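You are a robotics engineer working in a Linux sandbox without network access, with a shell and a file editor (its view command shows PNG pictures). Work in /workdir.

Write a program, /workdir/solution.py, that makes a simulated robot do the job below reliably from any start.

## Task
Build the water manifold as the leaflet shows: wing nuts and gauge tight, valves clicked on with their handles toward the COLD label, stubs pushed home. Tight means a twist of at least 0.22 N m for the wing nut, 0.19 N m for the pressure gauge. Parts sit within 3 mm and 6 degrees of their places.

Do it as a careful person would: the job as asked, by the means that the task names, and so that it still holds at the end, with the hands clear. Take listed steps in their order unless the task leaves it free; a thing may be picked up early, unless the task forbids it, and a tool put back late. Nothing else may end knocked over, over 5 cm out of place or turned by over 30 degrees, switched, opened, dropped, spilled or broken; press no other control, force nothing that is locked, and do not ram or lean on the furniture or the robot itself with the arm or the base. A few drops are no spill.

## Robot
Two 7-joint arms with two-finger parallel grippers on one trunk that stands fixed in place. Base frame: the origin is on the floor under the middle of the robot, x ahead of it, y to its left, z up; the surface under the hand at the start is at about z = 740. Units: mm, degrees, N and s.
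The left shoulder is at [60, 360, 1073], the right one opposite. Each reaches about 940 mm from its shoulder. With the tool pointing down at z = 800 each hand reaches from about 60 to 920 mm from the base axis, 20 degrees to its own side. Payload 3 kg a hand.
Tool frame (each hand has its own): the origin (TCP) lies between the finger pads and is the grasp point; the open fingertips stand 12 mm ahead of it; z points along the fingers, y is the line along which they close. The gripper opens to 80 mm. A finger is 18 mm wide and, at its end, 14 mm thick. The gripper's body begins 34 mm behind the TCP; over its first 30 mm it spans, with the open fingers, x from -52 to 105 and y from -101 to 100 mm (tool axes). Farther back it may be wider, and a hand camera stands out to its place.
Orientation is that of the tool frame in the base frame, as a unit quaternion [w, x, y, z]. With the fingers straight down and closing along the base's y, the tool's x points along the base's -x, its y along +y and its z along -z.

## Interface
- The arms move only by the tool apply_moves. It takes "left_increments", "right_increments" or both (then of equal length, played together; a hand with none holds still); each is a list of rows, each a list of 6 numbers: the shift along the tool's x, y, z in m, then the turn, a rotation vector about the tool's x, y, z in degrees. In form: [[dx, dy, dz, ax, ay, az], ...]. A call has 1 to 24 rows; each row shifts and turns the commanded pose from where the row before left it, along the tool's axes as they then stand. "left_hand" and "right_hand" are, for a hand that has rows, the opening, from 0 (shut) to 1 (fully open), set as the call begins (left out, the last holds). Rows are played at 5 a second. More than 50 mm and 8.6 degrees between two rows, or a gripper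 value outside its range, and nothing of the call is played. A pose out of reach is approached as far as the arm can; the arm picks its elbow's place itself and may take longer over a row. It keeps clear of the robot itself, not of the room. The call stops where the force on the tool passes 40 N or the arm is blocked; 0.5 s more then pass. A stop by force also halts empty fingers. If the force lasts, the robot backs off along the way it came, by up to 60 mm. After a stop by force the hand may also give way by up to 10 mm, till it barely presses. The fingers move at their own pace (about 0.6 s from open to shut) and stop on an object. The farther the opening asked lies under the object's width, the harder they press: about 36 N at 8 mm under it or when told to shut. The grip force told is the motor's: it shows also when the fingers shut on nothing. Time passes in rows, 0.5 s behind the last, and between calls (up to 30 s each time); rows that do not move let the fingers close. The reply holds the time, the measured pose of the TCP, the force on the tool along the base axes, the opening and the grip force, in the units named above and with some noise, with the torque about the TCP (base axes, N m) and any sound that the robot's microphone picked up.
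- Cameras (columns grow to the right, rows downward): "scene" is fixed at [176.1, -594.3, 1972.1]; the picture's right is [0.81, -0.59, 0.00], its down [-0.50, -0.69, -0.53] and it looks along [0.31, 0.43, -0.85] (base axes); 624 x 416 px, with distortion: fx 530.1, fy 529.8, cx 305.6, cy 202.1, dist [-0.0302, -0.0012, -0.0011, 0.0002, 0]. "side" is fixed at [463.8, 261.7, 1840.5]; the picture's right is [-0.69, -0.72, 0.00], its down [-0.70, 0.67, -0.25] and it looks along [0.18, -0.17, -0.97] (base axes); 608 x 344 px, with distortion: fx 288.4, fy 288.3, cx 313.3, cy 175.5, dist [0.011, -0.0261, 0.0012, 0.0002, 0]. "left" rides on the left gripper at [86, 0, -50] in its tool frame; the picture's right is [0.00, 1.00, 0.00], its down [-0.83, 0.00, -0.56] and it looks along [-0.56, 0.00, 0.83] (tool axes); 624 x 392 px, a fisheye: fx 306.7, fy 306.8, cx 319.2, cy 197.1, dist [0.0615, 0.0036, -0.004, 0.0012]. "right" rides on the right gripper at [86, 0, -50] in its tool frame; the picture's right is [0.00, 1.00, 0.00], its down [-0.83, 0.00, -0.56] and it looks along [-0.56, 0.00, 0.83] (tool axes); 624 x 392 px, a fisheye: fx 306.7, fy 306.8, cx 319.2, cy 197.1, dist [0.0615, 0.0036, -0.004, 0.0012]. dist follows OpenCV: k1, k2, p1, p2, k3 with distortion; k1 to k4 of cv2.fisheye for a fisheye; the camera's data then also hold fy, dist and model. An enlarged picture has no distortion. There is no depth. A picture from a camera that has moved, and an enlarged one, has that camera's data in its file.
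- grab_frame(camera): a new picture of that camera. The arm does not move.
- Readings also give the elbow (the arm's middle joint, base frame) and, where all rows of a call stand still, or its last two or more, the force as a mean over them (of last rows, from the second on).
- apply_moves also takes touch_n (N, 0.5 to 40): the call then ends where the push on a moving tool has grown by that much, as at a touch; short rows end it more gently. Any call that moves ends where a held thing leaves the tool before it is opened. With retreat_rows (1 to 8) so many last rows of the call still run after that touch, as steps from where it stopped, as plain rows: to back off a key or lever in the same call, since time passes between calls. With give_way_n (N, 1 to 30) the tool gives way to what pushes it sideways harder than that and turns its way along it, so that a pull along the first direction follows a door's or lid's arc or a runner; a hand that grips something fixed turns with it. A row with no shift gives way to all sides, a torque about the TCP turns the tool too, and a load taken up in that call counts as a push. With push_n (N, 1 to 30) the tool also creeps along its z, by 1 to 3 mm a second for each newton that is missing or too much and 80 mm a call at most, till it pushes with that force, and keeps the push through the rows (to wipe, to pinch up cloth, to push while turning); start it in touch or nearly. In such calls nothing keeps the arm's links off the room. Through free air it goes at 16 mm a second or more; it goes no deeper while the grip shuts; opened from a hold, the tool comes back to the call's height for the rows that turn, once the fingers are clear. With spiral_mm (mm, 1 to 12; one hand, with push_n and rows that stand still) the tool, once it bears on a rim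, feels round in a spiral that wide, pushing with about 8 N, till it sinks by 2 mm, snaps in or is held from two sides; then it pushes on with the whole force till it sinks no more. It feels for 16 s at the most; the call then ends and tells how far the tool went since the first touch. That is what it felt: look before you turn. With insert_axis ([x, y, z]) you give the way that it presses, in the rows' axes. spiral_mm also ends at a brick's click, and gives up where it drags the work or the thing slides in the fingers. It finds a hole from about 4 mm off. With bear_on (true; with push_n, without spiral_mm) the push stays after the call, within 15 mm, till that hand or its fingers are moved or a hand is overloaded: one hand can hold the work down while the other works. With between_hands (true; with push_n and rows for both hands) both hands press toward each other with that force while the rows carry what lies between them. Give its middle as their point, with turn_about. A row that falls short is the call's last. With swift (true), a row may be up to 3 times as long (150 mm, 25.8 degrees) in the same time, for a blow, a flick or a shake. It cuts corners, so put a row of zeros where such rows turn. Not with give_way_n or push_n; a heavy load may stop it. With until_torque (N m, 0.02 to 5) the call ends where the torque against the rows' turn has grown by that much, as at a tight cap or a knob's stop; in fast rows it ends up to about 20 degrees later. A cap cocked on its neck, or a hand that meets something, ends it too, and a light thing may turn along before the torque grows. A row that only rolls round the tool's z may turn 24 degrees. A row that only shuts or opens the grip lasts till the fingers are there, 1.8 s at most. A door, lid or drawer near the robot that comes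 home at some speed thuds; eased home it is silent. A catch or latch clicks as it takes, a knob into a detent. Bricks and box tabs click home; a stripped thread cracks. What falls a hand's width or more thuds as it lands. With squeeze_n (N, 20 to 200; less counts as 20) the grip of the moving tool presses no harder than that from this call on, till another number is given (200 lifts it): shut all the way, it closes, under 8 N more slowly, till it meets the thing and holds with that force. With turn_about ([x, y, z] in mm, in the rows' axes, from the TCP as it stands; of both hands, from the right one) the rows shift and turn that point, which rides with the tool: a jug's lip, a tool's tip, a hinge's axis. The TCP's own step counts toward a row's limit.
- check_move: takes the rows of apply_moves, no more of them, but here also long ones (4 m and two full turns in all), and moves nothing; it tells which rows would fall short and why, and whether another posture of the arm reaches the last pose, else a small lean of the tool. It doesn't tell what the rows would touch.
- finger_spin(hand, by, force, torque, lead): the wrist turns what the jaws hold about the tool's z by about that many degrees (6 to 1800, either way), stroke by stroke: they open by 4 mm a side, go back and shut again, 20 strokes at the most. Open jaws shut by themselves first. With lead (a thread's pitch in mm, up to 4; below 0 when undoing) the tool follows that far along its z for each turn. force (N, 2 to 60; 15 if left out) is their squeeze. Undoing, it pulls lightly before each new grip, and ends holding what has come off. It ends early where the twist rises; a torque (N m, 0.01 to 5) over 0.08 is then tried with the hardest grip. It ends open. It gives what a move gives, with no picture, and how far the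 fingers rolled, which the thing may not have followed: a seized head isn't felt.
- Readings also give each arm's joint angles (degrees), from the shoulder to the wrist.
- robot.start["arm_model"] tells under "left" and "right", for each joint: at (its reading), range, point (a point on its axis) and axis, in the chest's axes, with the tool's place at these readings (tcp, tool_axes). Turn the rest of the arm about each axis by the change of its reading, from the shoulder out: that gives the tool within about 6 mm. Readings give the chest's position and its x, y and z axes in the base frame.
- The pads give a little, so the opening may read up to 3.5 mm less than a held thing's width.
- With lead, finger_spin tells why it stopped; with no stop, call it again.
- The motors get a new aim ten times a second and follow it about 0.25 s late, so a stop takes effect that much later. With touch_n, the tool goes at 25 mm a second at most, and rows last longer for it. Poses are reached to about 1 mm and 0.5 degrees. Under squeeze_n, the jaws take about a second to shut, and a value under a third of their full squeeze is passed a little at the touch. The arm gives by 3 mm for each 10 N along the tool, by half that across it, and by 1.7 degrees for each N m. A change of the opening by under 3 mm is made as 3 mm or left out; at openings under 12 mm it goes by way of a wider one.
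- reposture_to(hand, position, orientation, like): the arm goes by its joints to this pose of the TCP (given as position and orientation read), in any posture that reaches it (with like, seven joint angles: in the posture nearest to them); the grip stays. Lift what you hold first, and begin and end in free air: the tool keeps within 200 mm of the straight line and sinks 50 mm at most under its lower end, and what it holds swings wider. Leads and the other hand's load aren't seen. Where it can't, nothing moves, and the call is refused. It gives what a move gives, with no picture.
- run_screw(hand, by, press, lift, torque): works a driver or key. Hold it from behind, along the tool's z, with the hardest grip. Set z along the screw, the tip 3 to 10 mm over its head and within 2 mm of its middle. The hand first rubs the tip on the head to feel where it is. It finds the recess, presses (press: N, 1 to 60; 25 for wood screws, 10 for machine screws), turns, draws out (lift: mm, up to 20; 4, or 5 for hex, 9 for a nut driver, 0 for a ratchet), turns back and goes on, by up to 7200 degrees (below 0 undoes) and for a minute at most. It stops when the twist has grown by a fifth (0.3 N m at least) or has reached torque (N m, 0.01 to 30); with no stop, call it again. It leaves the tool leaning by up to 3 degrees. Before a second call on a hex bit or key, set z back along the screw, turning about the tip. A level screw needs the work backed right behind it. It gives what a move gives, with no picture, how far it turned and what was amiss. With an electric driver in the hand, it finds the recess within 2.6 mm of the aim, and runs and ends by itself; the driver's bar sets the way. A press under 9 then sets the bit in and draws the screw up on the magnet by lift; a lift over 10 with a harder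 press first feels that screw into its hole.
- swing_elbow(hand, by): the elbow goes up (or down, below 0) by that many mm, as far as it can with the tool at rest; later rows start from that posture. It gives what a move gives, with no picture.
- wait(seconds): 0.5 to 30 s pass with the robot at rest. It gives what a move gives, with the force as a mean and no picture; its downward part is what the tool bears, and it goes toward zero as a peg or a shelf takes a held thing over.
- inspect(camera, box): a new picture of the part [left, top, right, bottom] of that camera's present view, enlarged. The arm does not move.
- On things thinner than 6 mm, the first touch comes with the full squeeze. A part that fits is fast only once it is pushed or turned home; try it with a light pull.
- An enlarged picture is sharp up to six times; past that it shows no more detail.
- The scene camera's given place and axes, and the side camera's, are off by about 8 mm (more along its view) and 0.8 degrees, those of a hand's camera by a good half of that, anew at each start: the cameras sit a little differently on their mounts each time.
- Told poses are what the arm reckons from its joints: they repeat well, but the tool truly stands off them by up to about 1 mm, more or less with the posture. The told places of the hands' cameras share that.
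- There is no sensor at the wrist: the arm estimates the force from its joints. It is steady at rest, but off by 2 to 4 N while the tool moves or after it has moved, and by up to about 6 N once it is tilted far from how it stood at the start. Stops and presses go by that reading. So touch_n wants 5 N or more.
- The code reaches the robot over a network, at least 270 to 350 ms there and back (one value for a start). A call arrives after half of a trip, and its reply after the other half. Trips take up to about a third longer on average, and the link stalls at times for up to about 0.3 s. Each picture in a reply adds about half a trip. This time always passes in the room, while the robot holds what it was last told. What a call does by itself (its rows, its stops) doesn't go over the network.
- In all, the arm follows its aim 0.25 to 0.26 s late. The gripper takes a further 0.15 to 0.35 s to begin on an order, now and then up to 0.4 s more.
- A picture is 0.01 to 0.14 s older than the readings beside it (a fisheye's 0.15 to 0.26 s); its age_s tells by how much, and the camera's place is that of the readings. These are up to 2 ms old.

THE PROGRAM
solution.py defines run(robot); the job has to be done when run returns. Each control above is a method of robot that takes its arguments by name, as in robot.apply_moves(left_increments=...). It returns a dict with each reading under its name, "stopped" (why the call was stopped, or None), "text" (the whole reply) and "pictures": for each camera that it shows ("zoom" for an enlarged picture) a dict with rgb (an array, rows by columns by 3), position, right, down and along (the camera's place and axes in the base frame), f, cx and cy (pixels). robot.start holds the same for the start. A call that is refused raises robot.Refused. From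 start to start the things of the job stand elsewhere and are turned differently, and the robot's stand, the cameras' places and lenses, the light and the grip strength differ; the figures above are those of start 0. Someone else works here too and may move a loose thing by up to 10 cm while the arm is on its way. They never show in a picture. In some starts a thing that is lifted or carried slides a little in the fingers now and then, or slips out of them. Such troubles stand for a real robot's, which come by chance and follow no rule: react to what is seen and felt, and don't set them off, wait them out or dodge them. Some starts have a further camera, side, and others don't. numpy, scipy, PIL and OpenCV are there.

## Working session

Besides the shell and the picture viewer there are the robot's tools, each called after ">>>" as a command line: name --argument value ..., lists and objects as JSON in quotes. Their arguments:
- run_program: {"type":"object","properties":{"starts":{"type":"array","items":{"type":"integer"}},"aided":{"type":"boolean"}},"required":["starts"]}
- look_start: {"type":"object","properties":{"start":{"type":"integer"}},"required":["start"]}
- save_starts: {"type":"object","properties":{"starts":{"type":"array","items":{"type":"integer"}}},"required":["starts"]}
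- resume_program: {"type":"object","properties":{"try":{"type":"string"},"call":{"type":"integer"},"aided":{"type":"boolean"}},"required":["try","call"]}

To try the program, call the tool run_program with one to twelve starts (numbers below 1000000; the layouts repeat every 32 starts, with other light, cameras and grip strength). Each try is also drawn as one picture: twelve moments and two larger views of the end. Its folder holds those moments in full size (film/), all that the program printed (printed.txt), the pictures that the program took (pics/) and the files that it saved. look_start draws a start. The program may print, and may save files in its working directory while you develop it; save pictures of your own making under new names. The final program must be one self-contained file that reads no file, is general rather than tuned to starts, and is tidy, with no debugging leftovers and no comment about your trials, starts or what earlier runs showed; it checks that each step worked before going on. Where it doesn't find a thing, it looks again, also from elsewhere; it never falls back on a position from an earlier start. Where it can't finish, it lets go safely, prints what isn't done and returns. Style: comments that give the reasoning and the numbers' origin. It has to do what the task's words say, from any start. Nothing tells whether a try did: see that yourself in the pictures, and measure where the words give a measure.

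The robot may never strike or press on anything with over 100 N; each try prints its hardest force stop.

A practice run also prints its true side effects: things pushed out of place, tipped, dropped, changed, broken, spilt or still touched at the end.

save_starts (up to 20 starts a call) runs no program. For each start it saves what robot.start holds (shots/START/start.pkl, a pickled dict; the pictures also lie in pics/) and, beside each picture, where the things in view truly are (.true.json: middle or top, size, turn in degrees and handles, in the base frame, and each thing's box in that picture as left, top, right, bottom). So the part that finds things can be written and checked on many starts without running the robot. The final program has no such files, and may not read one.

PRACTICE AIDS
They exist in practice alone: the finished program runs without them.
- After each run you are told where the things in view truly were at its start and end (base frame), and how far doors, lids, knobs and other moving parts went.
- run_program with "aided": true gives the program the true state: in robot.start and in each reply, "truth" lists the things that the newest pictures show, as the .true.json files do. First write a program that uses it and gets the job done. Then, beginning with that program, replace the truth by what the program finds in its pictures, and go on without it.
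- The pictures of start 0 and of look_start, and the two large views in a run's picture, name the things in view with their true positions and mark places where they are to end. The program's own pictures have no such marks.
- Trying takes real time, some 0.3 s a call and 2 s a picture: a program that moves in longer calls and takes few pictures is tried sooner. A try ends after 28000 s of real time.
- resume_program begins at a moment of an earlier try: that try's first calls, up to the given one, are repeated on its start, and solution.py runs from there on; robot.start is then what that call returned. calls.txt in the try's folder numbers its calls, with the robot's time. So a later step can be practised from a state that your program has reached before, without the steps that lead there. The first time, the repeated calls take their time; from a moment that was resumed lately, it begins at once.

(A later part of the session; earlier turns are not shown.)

```bash
cd /workdir && cat src/d_vision.py src/e_things.py
```

```text
# ---------------------------------------------------------------------------------------------
# Seeing: a coarse search by colour, then a fit of the shape's edges to the pictures
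# ---------------------------------------------------------------------------------------------

# The hand camera's nominal place in the tool frame.
CAMERA = pose(np.transpose([[0, 1, 0], [-0.827, 0, -0.5622], [-0.5622, 0, 0.827]]), [86.3, 0, -51])


def tints(rgb):
    """Red over green, green over blue and brightness, as logarithms: light only adds to them."""
    logs = np.log(cv2.GaussianBlur(rgb.astype(np.float32), (0, 0), 0.8) + 8)
    return logs[..., 0] - logs[..., 1], logs[..., 1] - logs[..., 2], logs.mean(2)


def sample(image, uv):
    uv = uv.astype(np.float32)
    return cv2.remap(image, uv[..., 0], uv[..., 1], cv2.INTER_LINEAR)


class View:
    """One enlarged picture of a hand camera; these have no distortion."""

    def __init__(self, picture, arm):
        self.arm = arm
        self.told = pose(np.transpose([picture['right'], picture['down'], picture['along']]),
                         picture['position'])
        self.f, self.centre = picture['f'], np.array([picture['cx'], picture['cy']])
        self.slack = np.zeros(3)        # how far the arm truly stood off its told pose
        self.rgb = picture['rgb']
        smooth = cv2.GaussianBlur(self.rgb.astype(np.float32), (0, 0), 0.9)
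        self.slopes = [cv2.Sobel(smooth, -1, *d) / 8 for d in ((1, 0), (0, 1))]
        self.opening = arm.opening
        self.cover_fingers()
        self.maps = self._classify()

    def cover_fingers(self):
        self.free = np.zeros(self.rgb.shape[:2], np.float32)
        self.free[3:-3, 3:-3] = 1
        for corners in finger_corners(self.opening):
            self.paint(self.free, apply(self.tool, corners), 0, int(1.5 + self.f / 60))

    @property
    def camera(self):
        return shift(*self.slack) @ self.told @ self.arm.mount

    @property
    def tool(self):
        return shift(*self.slack) @ self.told @ inv(CAMERA)

    def _classify(self):
        """How much each pixel looks like each colour. The bench's wood is the reference, which
        takes out the camera's cast and exposure; the ramps lie midway between the colours."""
        red, yellow, light = tints(self.rgb)
        if self.arm.wood is None:
            self.arm.wood = np.median(red[self.free > 0]), np.median(yellow[self.free > 0])
        red, yellow = red - self.arm.wood[0], yellow - self.arm.wood[1]
        woody = (np.abs(red) < 0.07) & (np.abs(yellow) < 0.12) & (light > 4.2)
        light = light - (np.median(light[woody]) if woody.sum() > 2000 else 5.05)
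        maps = np.zeros((8,) + light.shape, np.float32)
        maps[RED] = ramp(red, 0.3, 0.55)
        maps[BLUE] = ramp(-yellow, 0.33, 0.5) * ramp(-red, 0.1, 0.25)
        maps[BRASS] = ramp(yellow + 0.55 * np.maximum(light, -1.1), 0.15, 0.4) * (1 - maps[RED])
        plain = 1 - maps[[RED, BLUE, BRASS]].max(0)
        maps[BLACK] = ramp(-light - 0.7 * np.maximum(yellow, -0.2), 0.55, 0.85) * plain
        maps[BLACK] *= 1 - ramp(yellow + 0.5 * light, -0.35, -0.15)
        # Wood grows more colourful in the shade, so there a smaller lack of colour means grey.
        maps[GREY] = ramp(-red - yellow - 0.22 * np.clip(light, -0.8, 0), 0.1, 0.2) * plain * (1 - maps[BLACK])
        maps[WOOD] = plain * (1 - maps[BLACK]) * (1 - maps[GREY])
        # Wood on wood shows only by a seam of shadow.
        steep = np.hypot(*[np.abs(s).mean(2) for s in self.slopes])
        pure = cv2.erode(plain * (1 - maps[GREY]), np.ones((5, 5)))
        maps[SEAM] = cv2.GaussianBlur(cv2.dilate(ramp(steep, 3, 10) * pure, np.ones((3, 3))), (0, 0), 1)
        return maps

    def project(self, points):
        local = apply(inv(self.camera), points)
        depth = np.maximum(local[..., 2], 1)
        return self.f * local[..., :2] / depth[..., None] + self.centre, depth

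    def paint(self, image, corners, value, grow=0):
        uv = np.clip(self.project(corners)[0], -9000, 9000).round().astype(np.int32)
        rim = cv2.convexHull(uv)
        cv2.fillConvexPoly(image, rim, value)
        if grow:
            cv2.polylines(image, [rim], True, value, 2 * grow + 1)

    def shows(self, point, radius=0):
        uv, depth = self.project(point)
        margin = radius * self.f / depth
        return depth > 30 and (uv > -margin).all() and (uv < self.rgb.shape[1::-1] + margin).all()


def sight_fingers(views):
    """A first measure of where a camera sits, good to 1 mm: the two black patches that stay put
    in like views from several places are the open fingertips."""
    view = views[0]
    dark = np.uint8(np.median([v.maps[BLACK] for v in views], 0) > 0.5)
    dark = cv2.morphologyEx(dark, cv2.MORPH_OPEN, np.ones((9, 9)))
    _, _, sizes, middles = cv2.connectedComponentsWithStats(dark)
    middles = middles[1 + np.argsort(-sizes[1:, cv2.CC_STAT_AREA])[:2]]
    rays = np.c_[(middles[np.argsort(middles[:, 0])] - view.centre) / view.f, np.ones(len(middles))]
    tips = apply(inv(CAMERA), [[-1.6, -46, 2.3], [-1.6, 46, 2.3]])
    if len(rays) == 2:
        place = tips.mean(0) - rays.mean(0) * norm(tips[1] - tips[0]) / norm(rays[1] - rays[0])
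        if norm(place) < 25:
            view.arm.mount = shift(*place)
    for view in views:
        view.cover_fingers()


def in_sight(points, thing, view, others):
    """Which points of a thing are in the picture, hidden by no finger, no other thing and not by itself."""
    eye = view.camera[:3, 3]
    spread = lambda t: np.degrees(np.arcsin(min(1, t.shape.radius / norm(t.middle - eye))))
    seen = sample(view.free, view.project(points)[0][None])[0] > 0.99
    for other in dict.fromkeys([thing, *others]):
        if angle(other.middle - eye, thing.middle - eye) < spread(other) + spread(thing):
            into, swell = inv(other.T), -0.2 if other is thing else 0.3
            seen[seen] = ~other.shape.hides(apply(into, points[seen]), apply(into, eye), swell)
    return seen


class EdgeSearch:
    """The edges of the picture that lie across a thing's outline, within reach mm of it.
    J tells how the outline moves in the picture as the thing shifts, and turns about the pivot."""

    def __init__(self, thing, view, others, reach, pivot):
        shape, camera = thing.shape, view.camera
        seen, rim = shape.outline(apply(inv(thing.T), camera[:3, 3]))
        points = apply(thing.T, shape.edge[seen])
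        uv, depth = view.project(points)
        keep = in_sight(points, thing, view, others) if len(seen) else np.zeros(0, bool)
        self.count = keep.sum()
        if not self.count:
            return
        seen, rim, points, uv, depth = seen[keep], rim[keep], points[keep], uv[keep], depth[keep]
        R = thing.T[:3, :3]
        along = view.project(points + shape.tangent[seen] @ R.T)[0] - uv
        across = unit(along)[:, ::-1] * [1, -1]
        outward = view.project(points + (shape.side_a + shape.side_b)[seen] @ R.T)[0] - uv
        across *= np.where((outward * across).sum(1) < 0, -1, 1)[:, None]
        self.scale = view.f / np.median(depth)
        # Each sample counts by the length of edge that it stands for.
        self.weight = np.minimum(norm(along) * shape.length[seen] / 4, 1.5)
        self.points = points
        # The shift of an edge in the picture for a shift of its point in the room.
        self.rate = np.c_[across * view.f, -((uv - view.centre) * across).sum(1)] / depth[:, None]
        self.rate = self.rate @ camera[:3, :3].T

        self.span = int(max(reach * self.scale, 3)) + 2
        steps = np.arange(-self.span, self.span + 1)
        line = uv[:, None] + steps[:, None] * across[:, None]
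        gx, gy = (sample(s, line) for s in view.slopes)
        nx, ny = across.T[:, :, None, None]
        steep = norm(gx * nx + gy * ny)
        left, mid, right = steep[:, :-2], steep[:, 1:-1], steep[:, 2:]
        strength = np.maximum(mid - norm(gx * ny - gy * nx)[:, 1:-1] - 1, 0)
        strength *= (mid >= left) & (mid > right) & (sample(view.free, line)[:, 1:-1] > 0.99)
        where = steps[1:-1] + 0.5 * (left - right) / np.minimum(left - 2 * mid + right, -1e-6)
        merit = strength / (strength + 4)
        # On a rim the true edge has the piece's own colour inside and another outside.
        # A search that reaches far would meet too many other edges, so it takes only these.
        colours, doubt = shape.edge_colour[seen], 0.45 * (reach < 9)
        belief = np.full_like(merit, float(reach < 9))
        for colour in set(colours[rim]) - {WOOD, UNSURE}:
            rows = rim & (colours == colour)
            out = 2 * across[rows, None]
            inner, outer = (sample(view.maps[colour], line[rows, 1:-1] + s) for s in (-out, out))
            belief[rows] = doubt + (1 - doubt) * ramp(inner - outer, 0, 0.5)
        merit *= belief
        best = np.argsort(-merit, 1)[:, :5]
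        self.where, self.merit, strength = (np.take_along_axis(a, best, 1) for a in (where, merit, strength))
        self.strong = strength / (strength + 1.5)
        self.J = np.c_[self.rate, np.cross(points - pivot, self.rate)]

    def match(self, moved, width):
        """For each sample, once moved by so many pixels: its edge, and how much to trust it."""
        trust = self.merit / (1 + ((self.where - moved[..., None]) / width) ** 2) ** 2
        best = trust.argmax(-1)
        return self.where[np.arange(self.count), best], trust.max(-1) * self.weight

    def support(self):
        """How much of the outline lies on an edge, and how much outline there is."""
        near = np.exp(-(self.where / (0.9 + 0.25 * self.scale)) ** 2)
        return ((self.strong * near).max(1) * self.weight).sum(), self.weight.sum()


def searches_for(thing, views, others, reach):
    parts = [thing, *thing.riders]
    found = [(view, EdgeSearch(part, view, [*parts, *others], reach, thing.middle))
             for part in parts for view in views if view.shows(part.middle, part.shape.radius)]
    return [(view, s) for view, s in found if s.count]


def snap(thing, views, others, reach):
    """Moves the thing to the best of many short fits. One alone may catch on a parallel edge."""
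    searches = [s for _, s in searches_for(thing, views, others, reach)]
    # The starts are spread so that the outline moves by about half the reach in each of them.
    motion = np.vstack([s.J / s.scale for s in searches] + [np.zeros((1, 6))])
    narrowness = np.diag(thing.give ** -2) + motion.T @ motion / len(motion) / (reach / 3) ** 2
    steps = np.random.default_rng(0).normal(size=(40, 6)) @ np.linalg.inv(np.linalg.cholesky(narrowness))
    steps *= np.linspace(0, 1.2, 40)[:, None]
    for narrowing in (0.3, 0.3, 0.2, 0.2, 0.12, 0.12, 0.06):
        H, g = np.tile(np.diag(thing.give ** -2), (len(steps), 1, 1)), np.zeros_like(steps)
        score = -((steps / thing.give) ** 2).sum(1) / 2
        for s in searches:
            width = max(narrowing * reach * s.scale, 1.5)
            target, trust = s.match(steps @ s.J.T, width)
            weighted = s.J.T * trust[:, None] / max(1.5, width / 2) ** 2
            H += weighted @ s.J
            g += (weighted @ target[..., None])[..., 0]
            score += trust.sum(1)
        steps = np.linalg.solve(H, g[..., None])[..., 0]
    thing.budge(steps[score.argmax()])


def fit(things, views, others=(), reaches=(2, 1), slack=0.5, calibrate=False):
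    """Moves the things till their outlines lie on the edges in all views (Gauss-Newton).

    A thing's give says how far it may leave its pose. Each view may be off by slack mm, the arm's
    own error; with calibrate, the cameras' mounts are found as well."""
    arms = list(dict.fromkeys(view.arm for view in views)) if calibrate else []
    slacks, mounts = 6 * len(things), 6 * len(things) + 3 * len(views)
    prior = np.concatenate([thing.give for thing in things] + [np.full(3 * len(views), slack)]
                           + [[1, 1, 1, 0.01, 0.01, 0.01]] * len(arms)) ** -2.0
    drift = np.zeros(len(prior))
    drift[slacks:mounts] = np.ravel([view.slack for view in views])
    for reach in reaches:
        terms = []
        for i, thing in enumerate(things):
            for view, s in searches_for(thing, views, [*things, *others], reach):
                index = [6 * i + np.arange(6), slacks + 3 * views.index(view) + np.arange(3)]
                J = [s.J, -s.rate]
                if calibrate:
                    index.append(mounts + 6 * arms.index(view.arm) + np.arange(6))
                    lever = np.cross(s.points - view.camera[:3, 3], s.rate)
                    J += [-s.rate @ view.told[:3, :3], -lever @ view.told[:3, :3]]
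                terms.append((s, np.concatenate(index), np.hstack(J)))
        step = np.zeros(len(prior))
        for narrowing in (0.6, 0.6, 0.45, 0.45, 0.3, 0.3):
            H, g = np.diag(prior), -prior * drift
            for s, index, J in terms:
                width = max(narrowing * reach * s.scale, 1.3)
                target, trust = s.match(J @ step[index], width)
                # Neighbouring samples share their errors, so each counts as 1.5 px uncertain.
                weighted = J.T * trust / max(1.5, width / 2) ** 2
                H[np.ix_(index, index)] += weighted @ J
                g[index] += weighted @ target
            step = np.linalg.solve(H, g)
        drift += step
        for i, thing in enumerate(things):
            thing.budge(step[6 * i:6 * i + 6])
        for j, view in enumerate(views):
            view.slack = view.slack + step[slacks + 3 * j:slacks + 3 * j + 3]
        for k, arm in enumerate(arms):
            arm.mount = nudge(arm.mount, step[mounts + 6 * k:mounts + 6 * k + 6])


def edge_score(thing, views, others=()):
    """The share of the thing's visible outline that lies on edges in the pictures."""
    hit, length = sum((s.support() for _, s in searches_for(thing, views, others, 0.5)), np.array([0, 10]))
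    return hit / length


# ---------------------------------------------------------------------------------------------
# Kinds of things: how they can lie, and where the fingers can pinch them
# ---------------------------------------------------------------------------------------------

TABLE = 740
ROUND = range(0, 360, 15)
PLAY = 10       # the fingers open this much wider than what they take


class Pinch:
    """A point between two faces that lie width apart along the y of frame. A round one can be
    pinched from any side about the frame's z. The cost says how little it is liked. aligns: whether
    fingers that come askew turn the thing into line as they shut."""

    def __init__(self, frame, width, cost=0, sides=(0, 180), play=PLAY, aligns=False):
        self.frame, self.width, self.cost, self.sides = frame, width, cost, sides
        self.opening, self.aligns = width + play, aligns


class Kind:
    """rests: how it lies on a level top; leans: how else it is found, propped on something;
    lifts: how far above the bench; tips: how else it may be set down, to roll into a rest by itself.
    twins: the turns about its z after which it looks the same; doubles: the moves after which it
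    nearly does."""

    def __init__(self, name, shape, count=1, rests=(np.eye(4),), pinches=(), leans=(), lifts=(0,),
                 twins=(0,), doubles=(), tips=()):
        self.name, self.shape, self.count, self.pinches, self.lifts = name, shape, count, pinches, lifts
        self.twins, self.doubles = turn('z', twins), doubles
        self.round = twins is ROUND
        self.rests, self.leans, self.tips = ([self.grounded(R @ shift(*-shape.middle), 0) for R in turns]
                                             for turns in (rests, leans, tips))
        self.puts = self.rests + self.tips

    def grounded(self, T, level):
        return shift(z=level - apply(T, self.shape.corners)[..., 2].min(-1)) @ T


def manifold_kind(name, colour):
    bar = [Pinch(shift(x, 0, 14) @ turn('x', roll), BAR, abs(x) / 40)
           for x in (0, -25, 25, -50, 50) for roll in (0, 90)]
    ports = [Pinch(shift(x, 0, 35) @ turn('z', 90), 12.4, 2 + abs(x) / 40) for x in PORTS[colour]]
    return Kind(name, manifold_shape(colour), 1, turn('x', [0, 90, -90]), bar + ports,
                doubles=[turn('z', 180)])


def valve_kind(name, colour):
    # Lying, it rolls till the handle touches, 107 degrees from the top, unless something stops it.
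    lying = lambda roll, pitch=2: turn('y', pitch) @ turn('x', roll) @ turn('y', 90) @ turn('z', -90)
    body = [Pinch(shift(z=z), 24, cost, ROUND, aligns=True)
            for z, cost in ((3, 1), (8, 1), (28, 0.5), (48, 0), (52, 0.3), (55, 0.7))]
    ends = Pinch(shift(z=28) @ turn('x', 90), 56, 1.5)
    leans = [lying(roll) for roll in (165, 70, 10)] + [lying(roll, pitch) for roll in (120, 80) for pitch in (14, -14)]
    return Kind(name, valve_shape(colour), len(PORTS[colour]), [np.eye(4), lying(107), lying(-107)],
                body + [ends], leans, (0, 10), tips=[lying(roll) for roll in (70, -70, 25, -25, 145, -145)],
                doubles=[shift(z=56) @ turn('y', 180), *turn('z', [45, -45, 110, -110, 180])])


def stub_kind(name, colour):
    return Kind(name, stub_shape(colour), len(PORTS[colour]), turn('y', [0, 90]),
                [Pinch(shift(z=z), 15.6, cost, ROUND) for z, cost in ((8, 0), (45, 1), (82, 0))],
                lifts=(0, 8), twins=ROUND)


BOARD = Kind('board', board_shape())
MANIFOLD = {BLUE: manifold_kind('cold manifold', BLUE), RED: manifold_kind('hot manifold', RED)}
VALVE = {BLUE: valve_kind('blue valve', BLUE), RED: valve_kind('red valve', RED)}
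STUB = {BLUE: stub_kind('blue stub', BLUE), RED: stub_kind('red stub', RED)}
STRAP = Kind('strap', strap_shape(), 2, turn('y', [0, 90, 180]),
             [Pinch(shift(0, y, 13.5) @ turn('z', 90), 24, abs(y) / 40, aligns=True)
              for y in (0, -20, 20, -40, 40)], twins=(0, 180))
# The nut is pinched across its hub, from wing tip to wing tip, or with one finger between the wings.
NUT = Kind('wing nut', nut_shape(), 2, turn('x', [0, 90, 122, 180]),
           [Pinch(shift(z=8), 17.8), Pinch(shift(z=17) @ turn('z', 90), 43.6, 0.5),
            Pinch(shift(z=7) @ turn('x', 90), 14, 2, play=28, aligns=True)], twins=(0, 180))
GAUGE = Kind('gauge', gauge_shape(), 1, turn('y', [0, 180, 66]),
             [Pinch(shift(z=43), 50, 0, ROUND), Pinch(shift(z=7), 21, 1, ROUND),
              Pinch(shift(z=18), 20, 1, ROUND)], turn('y', [155, 90, 20]), (0, 10), ROUND,
             tips=turn('y', [90]))
LEAFLET = Kind('leaflet', leaflet_shape())
RACK = Kind('rack', rack_shape())
PEG_BOARD = Kind('peg board', peg_board_shape(110, 50, (-80, 26), (0, 26), (80, 26), (-40, -26), (40, -26)))
STAND = Kind('gauge stand', peg_board_shape(30, 30, (0, 0)), twins=(0, 90, 180, 270))

# How far a thing may be from where it is believed to be: mm along, and radians about, the base axes.
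LOOSE = np.array([10, 10, 6, 0.4, 0.4, 0.4])
FLAT = np.array([10, 10, 0.3, 0.002, 0.002, 0.3])


class Thing:
    def __init__(self, kind, T, give=LOOSE):
        self.kind, self.shape, self.T, self.give = kind, kind.shape, T, give
        self.riders = []        # the things fitted to it, which move with it
        self.places = []        # where it has been set down

    @property
    def middle(self):
        return apply(self.T, self.shape.middle)

    def put(self, T):
        move = T @ inv(self.T)
        for rider in self.riders:
            rider.T = move @ rider.T
        self.T = T

    def budge(self, step):
        self.put(nudge(self.T @ shift(*self.shape.middle), step) @ shift(*-self.shape.middle))

    def copy(self, T, give):
        twin = Thing(self.kind, self.T, give)
        twin.riders = [Thing(rider.kind, rider.T) for rider in self.riders]
        twin.put(T)
        return twin
```

```bash
cd /workdir && cat src/f_search.py src/h_arm.py
```

```text
# ---------------------------------------------------------------------------------------------
# Finding things whose place is not known
# ---------------------------------------------------------------------------------------------

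CELL, LAYER, LAYERS = 5, 8, 13
# The quality of a fit: a true one mostly lies above GOOD, and seldom below FAIR; a false one below POOR.
GOOD, FAIR, POOR = 0.42, 0.3, 0.19
# The same for the edges alone, where a picture shows too little of a thing to judge its colours.
SHARP, BLUNT = 0.5, 0.35


class Evidence:
    """A grid over the bench that holds, for each colour, the share of views that see it there.
    On a real surface all views agree. What the known things account for is left out."""

    x, y = np.arange(250, 1200, CELL), np.arange(-750, 750, CELL)

    def __init__(self, views, known):
        self.share = np.zeros((SEAM + 1, LAYERS, len(self.x), len(self.y)), np.float32)
        weights = np.full(self.share.shape[1:], 0.02, np.float32)
        for view in views:
            maps = view.maps[:SEAM + 1].copy()
            for thing in known:
                if view.shows(thing.middle, thing.shape.radius):
                    for corners, colour in thing.shape.pieces:
                        # Something may lie on a thing, but the leaflet is printed in all colours.
                        for c in range(SEAM + 1) if thing.kind is LEAFLET else {colour, WOOD, SEAM} - {UNSURE}:
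                            view.paint(maps[c], apply(thing.T, corners), int(c == WOOD), 3)
            blur = CELL / 3 * view.f / (view.camera[2, 3] - TABLE)
            maps = [cv2.GaussianBlur(m, (0, 0), blur) for m in maps]
            for k in range(LAYERS):
                points = np.stack(np.broadcast_arrays(self.x[:, None], self.y, TABLE + LAYER * k), -1)
                uv, _ = view.project(points)
                weight = sample(view.free, uv) * unit(view.camera[:3, 3] - points)[..., 2] ** 2
                weights[k] += weight
                for c, m in enumerate(maps):
                    self.share[c, k] += weight * sample(m, uv)
        self.share /= weights

    def sweep(self, kind, bench):
        """For each place on the bench where the colours bear a kind of thing out, the likeliest
        place first, a few clearly different poses."""
        pad = int(kind.shape.radius / CELL) + 6
        share = np.pad(self.share * bench(self.x[:, None], self.y), ((0, 0), (0, 0), (pad, pad), (pad, pad)))
        nx, ny = self.share.shape[2:]

        def agreement(T, colour, points):
            total = np.zeros((nx, ny), np.float32)
            for i, j, k in (apply(T, points) / [CELL, CELL, LAYER]).round().astype(int) + [pad, pad, 0]:
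                total += share[colour, min(k, LAYERS - 1), i:i + nx, j:j + ny]
            return total / len(points)

        step = min(15, np.degrees(1.6 * CELL / kind.shape.radius))
        poses, scores = [], []
        for rest in kind.rests + kind.leans:
            groups, ring = probes(kind.shape, rest)
            yaws = np.arange(0, 360 / len(kind.twins) if abs(rest[2, 2]) > 0.99 else 360, step)
            # The leaflet stands facing its reader.
            for lift, yaw in itertools.product(kind.lifts, range(-30, 31, 2) if kind is LEAFLET else yaws):
                T = shift(z=lift) @ turn('z', yaw)
                poses.append(T @ rest)
                inside = np.prod([agreement(T, *group) for group in groups], 0) ** (1 / len(groups))
                around = 1 - agreement(T, SEAM, ring) if groups[0][0] == SEAM else agreement(T, WOOD, ring)
                scores.append(inside * around)
        scores, poses = np.array(scores), np.array(poses)
        best = scores.max(0)
        peaks = np.argwhere((best == cv2.dilate(best, np.ones((7, 7)))) & (best > 0.1))
        for i, j in sorted(peaks, key=lambda peak: -best[tuple(peak)]):
            rows, columns = slice(max(i - 2, 0), i + 3), slice(max(j - 2, 0), j + 3)
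            near = scores[:, rows, columns]
            a, b = np.unravel_index(near.reshape(len(near), -1).argmax(1), near.shape[1:])
            starts = shift(self.x[rows][a], self.y[columns][b], TABLE) @ poses
            yield distinct(kind, starts, near.max((1, 2)))

    def bench(self):
        """A test of whether places lie on the bench: the least rectangle round the largest
        stretch of wood. The floor beyond it is grey, like the straps and nuts."""
        wood = cv2.morphologyEx(np.uint8(self.share[WOOD, 0] > 0.7), cv2.MORPH_OPEN, np.ones((9, 9)))
        _, labels, sizes, _ = cv2.connectedComponentsWithStats(wood)
        i, j = np.nonzero(labels == 1 + sizes[1:, cv2.CC_STAT_AREA].argmax())
        middle, size, slant = cv2.minAreaRect(np.float32(np.c_[self.x[i], self.y[j]]))
        into = inv(shift(*middle) @ turn('z', slant))

        def on_bench(x, y, margin=0):
            points = apply(into, np.stack(np.broadcast_arrays(x, y, 0), -1))
            return (np.abs(points[..., :2]) < np.array(size) / 2 - margin).all(-1)
        return on_bench


def probes(shape, rest):
    """For each colour, points at which a resting shape shows it from above; and a ring round the
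    shape that must be clear. A thing of bare wood shows only by its edges."""
    sky = rest[2, :3] * 1e4
    points = apply(rest, shape.skin - 1.5 * shape.normal)
    seen = (shape.normal @ rest[2, :3] > -0.1) & ~shape.hides(shape.skin + 0.5 * shape.normal, sky)
    seen &= points[:, 2] < LAYER * LAYERS
    colours = [c for c in range(BRASS, SEAM) if (seen & (shape.colour == c)).sum() > 8]
    groups = [(c, points[seen & (shape.colour == c)][:60 // len(colours)]) for c in colours]
    if not groups:
        edge = shape.edge[shape.outline(sky)[0]]
        edge = apply(rest, edge[~shape.hides(edge, sky)])
        groups = [(SEAM, edge[::1 + len(edge) // 100])]
    rim = apply(rest, shape.corners)[:, None, :2] + lathe((7 if colours else 15, 0), sides=8)[:, :2]
    hull = ConvexHull(rim.reshape(-1, 2))
    rim = hull.points[np.r_[hull.vertices, hull.vertices[0]]]
    along = np.r_[0, np.cumsum(norm(np.diff(rim, axis=0)))]
    ring = np.transpose([np.interp(np.arange(30) / 30 * along[-1], along, c) for c in rim.T])
    inner = np.vstack([points for _, points in groups])
    gap, nearest = cKDTree(inner[:, :2]).query(ring)
    return groups, np.c_[ring, inner[nearest, 2]][gap < 45]


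def distinct(kind, poses, scores):
    """The best few poses; each that is taken counts against those that lie as it does."""
    marks = apply(poses[:, None] @ kind.twins, kind.shape.skin[:30])
    kept, worth = [], scores.copy()
    while len(kept) < 4 and worth.max() > 0.5 * scores.max():
        k = worth.argmax()
        kept.append(poses[k])
        worth[norm(poses[:, 2, :3] - poses[k, 2, :3]) < 0.1] *= 0.75
        worth[norm(marks - marks[k, 0]).max(2).min(1) < 12] = 0
    return kept


def likeness(thing, views, others=()):
    """The share of the thing's visible skin that has the right colour in the pictures."""
    shape, shares = thing.shape, []
    for colour in set(shape.colour) - {UNSURE}:
        chosen = np.flatnonzero(shape.colour == colour)[:120]
        points, right, total = apply(thing.T, shape.skin[chosen]), 0, 0
        for view in views:
            if view.shows(thing.middle, shape.radius):
                eye, uv = view.camera[:3, 3], view.project(points)[0][None]
                weight = (unit(eye - points) * (shape.normal[chosen] @ thing.T[:3, :3].T)).sum(1)
                weight = np.maximum(weight, 0) * in_sight(points, thing, view, [*thing.riders, *others])
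                right, total = right + weight @ sample(view.maps[colour], uv)[0], total + weight.sum()
        # A pose gains nothing by hiding a colour that the pictures do not show.
        shares.append((right + 0.4) / (total + 2))
    return np.prod(shares) ** (1 / len(shares))


def quality(thing, views, others):
    return edge_score(thing, views, others) * likeness(thing, views, others) ** 0.5


def levelled(thing):
    """The pose of the plain rest that the thing is closest to, if it is close to any."""
    kind = thing.kind
    ups = np.array([(thing.T @ twin)[:3, :3] @ rest[2, :3] for rest in kind.rests for twin in kind.twins])
    up = ups[ups[:, 2].argmax()]
    level = Thing(kind, thing.T)
    level.budge(np.r_[0, 0, 0, unit(np.cross(up, UP)) * np.radians(angle(up, UP))])
    T = min((kind.grounded(level.T, TABLE + lift) for lift in kind.lifts),
            key=lambda T: abs(T[2, 3] - level.T[2, 3]))
    if angle(up, UP) < (12 if kind.round else 40) and level.T[2, 3] - T[2, 3] < 8:
        return T


def gap_to(thing, others, inset=0):
    """How far points on or under the thing's skin are from the nearest of the others."""
    points = apply(thing.T, (thing.shape.skin - inset * thing.shape.normal)[:300])
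    return np.min([np.full(len(points), 50)] + [
        other.shape.distance(apply(inv(other.T), points)) for other in others
        if norm(other.middle - thing.middle) < other.shape.radius + thing.shape.radius + 10], 0)


def refined(thing, views, others, reaches):
    for reach in reaches:
        snap(thing, views, others, reach)
    fit([thing], views, others, (1.5,), slack=0.001)
    return quality(thing, views, others), thing


def best_of(fits, doubted=None, doubt=0):
    return max(fits, key=lambda found: found[0] - doubt * (found[1] is doubted))


def settle(like, starts, views, others):
    """The quality of the best fit from these starting poses, and a copy of the thing at that fit."""
    give = LOOSE if like.kind.pinches else FLAT
    fits = []
    for T in starts:
        fits.append(refined(like.copy(T, give), views, others, (10, 5)))
        if fits[-1][0] > GOOD:
            break
    score, thing = best_of(fits)
    if score < POOR or give is FLAT:
        return score, thing
    score, thing = best_of([(score, thing)] + [refined(like.copy(thing.T @ double, give), views, others, (6, 3))
                                               for double in like.kind.doubles])
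    # Height and lean are what pictures from above tell worst, so a plain rest is preferred,
    # the more so with nothing near to lean on, or if the fit has sunk into the bench.
    rests = [T for T in (levelled(thing), levelled(Thing(like.kind, starts[0]))) if T is not None]
    flats = [refined(like.copy(T, FLAT), views, others, (6, 3)) for T in rests]
    sunk = apply(thing.T, thing.shape.corners)[:, 2].min() < TABLE - 3
    doubt = 0.3 if sunk else 0.15 if gap_to(thing, others).min() > 4 else 0.04
    return best_of([(score, thing)] + flats, thing, doubt)


def candidates(kind, count, places, views, known):
    """Fits of a kind of thing at the places of a sweep, till count of them are good."""
    found = []
    for starts in itertools.islice(places, count + 3):
        others = known + [thing for score, thing in found if score > GOOD]
        found.append(settle(Thing(kind, starts[0]), starts, views, others))
        if sum(score > GOOD for score, _ in found) == count:
            break
    return found


def shifted(thing, views):
    """Poses within 110 mm at which the colours best bear out a thing and its riders."""
    parts, marks = [thing, *thing.riders], []
    for part in parts:
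        points = apply(part.T, part.shape.skin + part.shape.normal)
        bare = (part.shape.normal @ part.T[2, :3] > 0.5) & np.isin(part.shape.colour, [RED, BLUE, BLACK, GREY])
        for other in parts:
            bare[bare] = ~other.shape.hides(apply(inv(other.T), points[bare]), other.T[2, :3] * 1e4)
        marks.append(np.c_[points, part.shape.colour][bare][:40])
    marks = np.vstack(marks)
    x, y, yaw = np.reshape(np.meshgrid(range(-110, 111, 7), range(-110, 111, 7), range(-40, 41, 4)), (3, -1))
    moves = shift(x, y) @ shift(*thing.middle) @ turn('z', yaw) @ shift(*-thing.middle)
    scores = np.zeros(len(moves))
    for colour in set(marks[:, 3]):
        points = apply(moves, marks[marks[:, 3] == colour, :3][::3])
        scores += sum(sample(view.maps[int(colour)], view.project(points)[0]).mean(1) for view in views) ** 0.5
    return distinct(thing.kind, moves @ thing.T, scores)


def rack_under(stubs):
    """The rack is as good as invisible, but the stubs stand along its middle from end to end."""
    a, b = max(itertools.combinations([stub.middle for stub in stubs], 2), key=lambda ends: norm(ends[0] - ends[1]))
    return Thing(RACK, shift(*(a + b)[:2] / 2, TABLE) @ turn('z', heading(a - b)), FLAT)


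class Scene:
    """All that is known to be on the bench."""

    # Large and colourful things come first: once known, they no longer pass for the plainer ones.
    ORDER = [[BOARD, *MANIFOLD.values(), LEAFLET], [PEG_BOARD, STAND, *STUB.values()],
             [*VALVE.values(), STRAP, GAUGE], [NUT]]

    def __init__(self):
        self.things, self.bench = [], None
        self.failed = []        # the tool's poses at picks that led to nothing

    def begin(self, views):
        """From the first views, by which the cameras' mounts are measured too."""
        evidence = Evidence(views, [])
        self.bench = evidence.bench()
        marks = [Thing(kind, starts[0], FLAT) for kind in (BOARD, *MANIFOLD.values())
                 for starts in itertools.islice(evidence.sweep(kind, self.bench), 1)]
        fit(marks, views, reaches=(12, 9, 5, 3), calibrate=True)
        self.search(views)
        rough = self.of(LEAFLET, RACK)
        fit(self.without(*rough), views, rough, (3, 2, 1), calibrate=True)

    def update(self, views):
        """Forgets what is no longer where it was, and looks for it anew."""
        if self.of(BOARD):
            self.follow_board(views)
        for thing in self.loose() + self.of(PEG_BOARD, STAND):
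            score, found = settle(thing, [thing.T], views, self.without(thing))
            thing.put(found.T)
            if score < GOOD:
                self.things.remove(thing)
        self.search(views)

    def follow_board(self, views, give=FLAT):
        """Fits the board and all that is on it to the views; False if it is not seen."""
        board = self.board
        others = self.without(board, *board.riders)
        level = shift(*board.T[:2, 3], TABLE) @ turn('z', heading(board.T[:3, 0]))
        found = refined(board.copy(level, give), views, others, (6, 3) if give is FLAT else (3,))[1]
        if edge_score(found, views, others) < SHARP and give is FLAT:
            found = best_of([refined(board.copy(T, FLAT), views, others, (10, 5))
                             for T in [found.T, *shifted(board, views)]])[1]
        if edge_score(found, views, others) < BLUNT:
            return False
        board.put(found.T)
        return True

    @property
    def board(self):
        return self.of(BOARD)[0]

    def loose(self):
        fitted = [rider for thing in self.things for rider in thing.riders]
        return [thing for thing in self.without(*fitted) if thing.kind.pinches]

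    def of(self, *kinds):
        return [thing for thing in self.things if thing.kind in kinds]

    def without(self, *things):
        return [thing for thing in self.things if thing not in things]

    def missing(self):
        return [kind for kinds in self.ORDER for kind in kinds if len(self.of(kind)) < kind.count]

    def search(self, views):
        """Looks for whatever is missing."""
        for kinds in self.ORDER:
            kinds = [kind for kind in kinds if kind in self.missing()]
            evidence = Evidence(views, self.things) if kinds else None
            found = [found for kind in kinds for found in candidates(
                kind, kind.count - len(self.of(kind)), evidence.sweep(kind, self.bench), views, self.things)]
            for score, thing in sorted(found, key=lambda found: -found[0]):
                # The leaflet's print spoils its score, but nothing else is like it.
                believed = score > POOR or thing.kind is LEAFLET
                apart = (gap_to(thing, self.without(*self.of(RACK)), 2) < 0).mean() < 0.2
                if believed and apart and thing.kind in self.missing():
                    self.things.append(thing)
        racked = [stub for stub in self.of(*STUB.values()) if 45 < stub.middle[2] - TABLE < 62]
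        if len(racked) == 5:
            self.things = self.without(*self.of(RACK)) + [rack_under(racked)]


# ---------------------------------------------------------------------------------------------
# One arm, its gripper and its camera
# ---------------------------------------------------------------------------------------------

def finger_corners(opening):
    """Both fingers as boxes in the tool frame: the tip and the thicker root."""
    h = opening / 2
    return [corners * [1, side, 1] for side in (1, -1)
            for corners in (box(9, (h, h + 14), (-5, 12)), box(10.5, (h + 1, h + 26), (-34, -5)))]


def rolls(degrees, stride=22.5, sink=0):
    """Rows that turn the tool about its own z, while it goes on along it by sink mm."""
    n = int(np.ceil(abs(degrees) / stride))
    return [[0, 0, sink / n / 1000, 0, 0, degrees / n] for _ in range(n)]


class Arm:
    PARKED = [-10, -23, -18, 145, -8, 58, -23]      # the joints at the parking place, with the elbow up

    def __init__(self, robot, name):
        self.robot, self.name = robot, name
        self.reach = Reach(robot.start, name)
        self.lens = robot.start['pictures'][name]
        self.mount, self.wood = np.eye(4), None     # its camera's true place, and how it sees the bench
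        self.park = shift(420, 560 * self.reach.side, 1050) @ DOWN
        self.load = self.hold = None                # the thing it holds, and the tool's pose in that thing
        self.clicked = False
        self.read(robot.start)
        self.aim = self.T                           # the commanded pose, from which rows start

    def read(self, reply):
        own = lambda key: np.array(reply[f'{self.name}_{key}'], float)
        self.T = pose(Rot.from_quat(np.roll(own('orientation'), -1)).as_matrix(), own('position'))
        self.opening, self.twist, self.joints = own('opening'), own('ft_torque')[2], own('joint angles')
        self.stopped = reply['stopped'] or 'out of reach' in reply['text']
        self.clicked |= any(sound in reply['text'] for sound in ('click', 'snap'))

    def rows(self, path, stride=45, start=None):
        """Rows through the poses of path; a pose given twice makes a pause."""
        rows, T = [], self.aim if start is None else start
        for goal in path:
            step = offset(T, goal)
            n = int(np.ceil(max(norm(step[:3]) / stride, np.degrees(norm(step[3:])) / 8.4, 1)))
            poses = nudge(T, np.arange(n + 1)[:, None] / n * step)
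            local = offset(np.eye(4), inv(poses[:-1]) @ poses[1:])
            rows += np.c_[local[:, :3] / 1000, np.degrees(local[:, 3:])].tolist()
            T = goal
        return rows

    def play(self, rows, opening=None, **options):
        """Plays the rows; False if they were cut short."""
        if opening is not None:
            options[f'{self.name}_hand'] = float(np.clip(opening / 80, 0, 1))
        for i in range(0, len(rows), 24):
            self.read(self.robot.apply_moves(**{f'{self.name}_increments': rows[i:i + 24]}, **options))
            for row in np.array(rows[i:i + 24]):
                self.aim = self.aim @ nudge(np.eye(4), np.r_[1000 * row[:3], np.radians(row[3:])])
            if self.stopped or 'push_n' in options:
                self.aim = self.T
            if self.stopped:
                return False
        return True

    def move(self, *path, stride=45, **options):
        return self.play(self.rows(path, stride), **options)

    def rest(self, rows=1, **options):
        return self.play([[0.0] * 6] * rows, **options)

    def descend(self, goal, gentle, touch=8, **options):
        """Lines up over goal and comes straight down to it, unless it touches something. The last
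        gentle mm go at 10 mm/s, so that the late stop adds only a few newtons."""
        height = self.aim[2, 3] - goal[2, 3]
        over, near = shift(z=height) @ goal, shift(z=min(height, gentle)) @ goal
        rows = self.rows([self.aim] * ('opening' in options) + [over, near]) + self.rows([goal], 2, near)
        return self.play(rows, touch_n=touch, **options)

    def unwind(self):
        """At the parking place: undoes the sideways drift that the elbow gathers over many moves."""
        if np.abs(self.joints - self.PARKED).max() > 12:
            orientation = np.roll(Rot.from_matrix(self.park[:3, :3]).as_quat(), 1)
            with contextlib.suppress(self.robot.Refused):
                self.read(self.robot.reposture_to(hand=self.name, position=self.park[:3, 3].tolist(),
                                                  orientation=orientation.tolist(), like=self.PARKED))
                self.aim = self.T

    def way(self, A, B):
        """The cost of travel between poses, about a third of the seconds that it takes."""
        roll = np.abs(self.reach.winding(B) - self.reach.winding(A))
        return norm(B[..., :3, 3] - A[..., :3, 3]) / 700 + roll / 130

    def line(self, A, B):
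        """Poses from A to B. Roll and lean change evenly as seen from the shoulder, so that the
        joints stay between their values at the ends; the line bends only to keep off the shoulder."""
        ends = np.array([A, B])
        facing = lambda points: turn('z', self.reach.middle_roll(points))
        outward = lambda points: (points - self.reach.shoulder) * [1, 1, 0]
        own = inv(facing(ends[:, :3, 3])) @ ends
        values = np.c_[ends[:, :3, 3], offset(turn('z', roll_of(own)) @ DOWN, own)[:, 3:], roll_of(own)]
        nearest = min(480, *norm(outward(ends[:, :3, 3])))
        for n in range(1, 80):
            p, lean, roll = np.split(np.linspace(*values, n + 1), [3, 6], 1)
            p = p + unit(outward(p)) * np.maximum(nearest - norm(outward(p)), 0)[:, None]
            poses = pose(p=p) @ facing(p) @ nudge(turn('z', roll[:, 0]) @ DOWN, np.c_[0 * p, lean])
            steps = offset(poses[:-1], poses[1:])
            if norm(steps[:, :3]).max() < 38 and np.degrees(norm(steps[:, 3:])).max() < 8.3:
                break
        return poses

    def picture(self, point=None, radius=1000):
        """An enlarged picture of a ball in the room, or else of all that the camera sees."""
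        size = np.array(self.lens['rgb'].shape[1::-1])
        local = UP if point is None else apply(inv(self.T @ CAMERA), point)
        # In a fisheye, pixels go with angles. Below 52 px the enlargement shows nothing more.
        middle = unit(local[:2]) * np.radians(angle(local, UP)) * self.lens['f']
        half = np.clip(np.arctan(radius / norm(local)) * self.lens['f'], 52, size[1] / 2 - 2)
        middle = np.clip(middle + [self.lens['cx'], self.lens['cy']], half, size - half)
        frame = np.r_[middle - half, middle + half].astype(int).tolist()
        view = View(self.robot.inspect(camera=self.name, box=frame)['pictures']['zoom'], self)
        # The pose that comes with a picture is steadier than the readings.
        self.aim = view.tool
        return view
```

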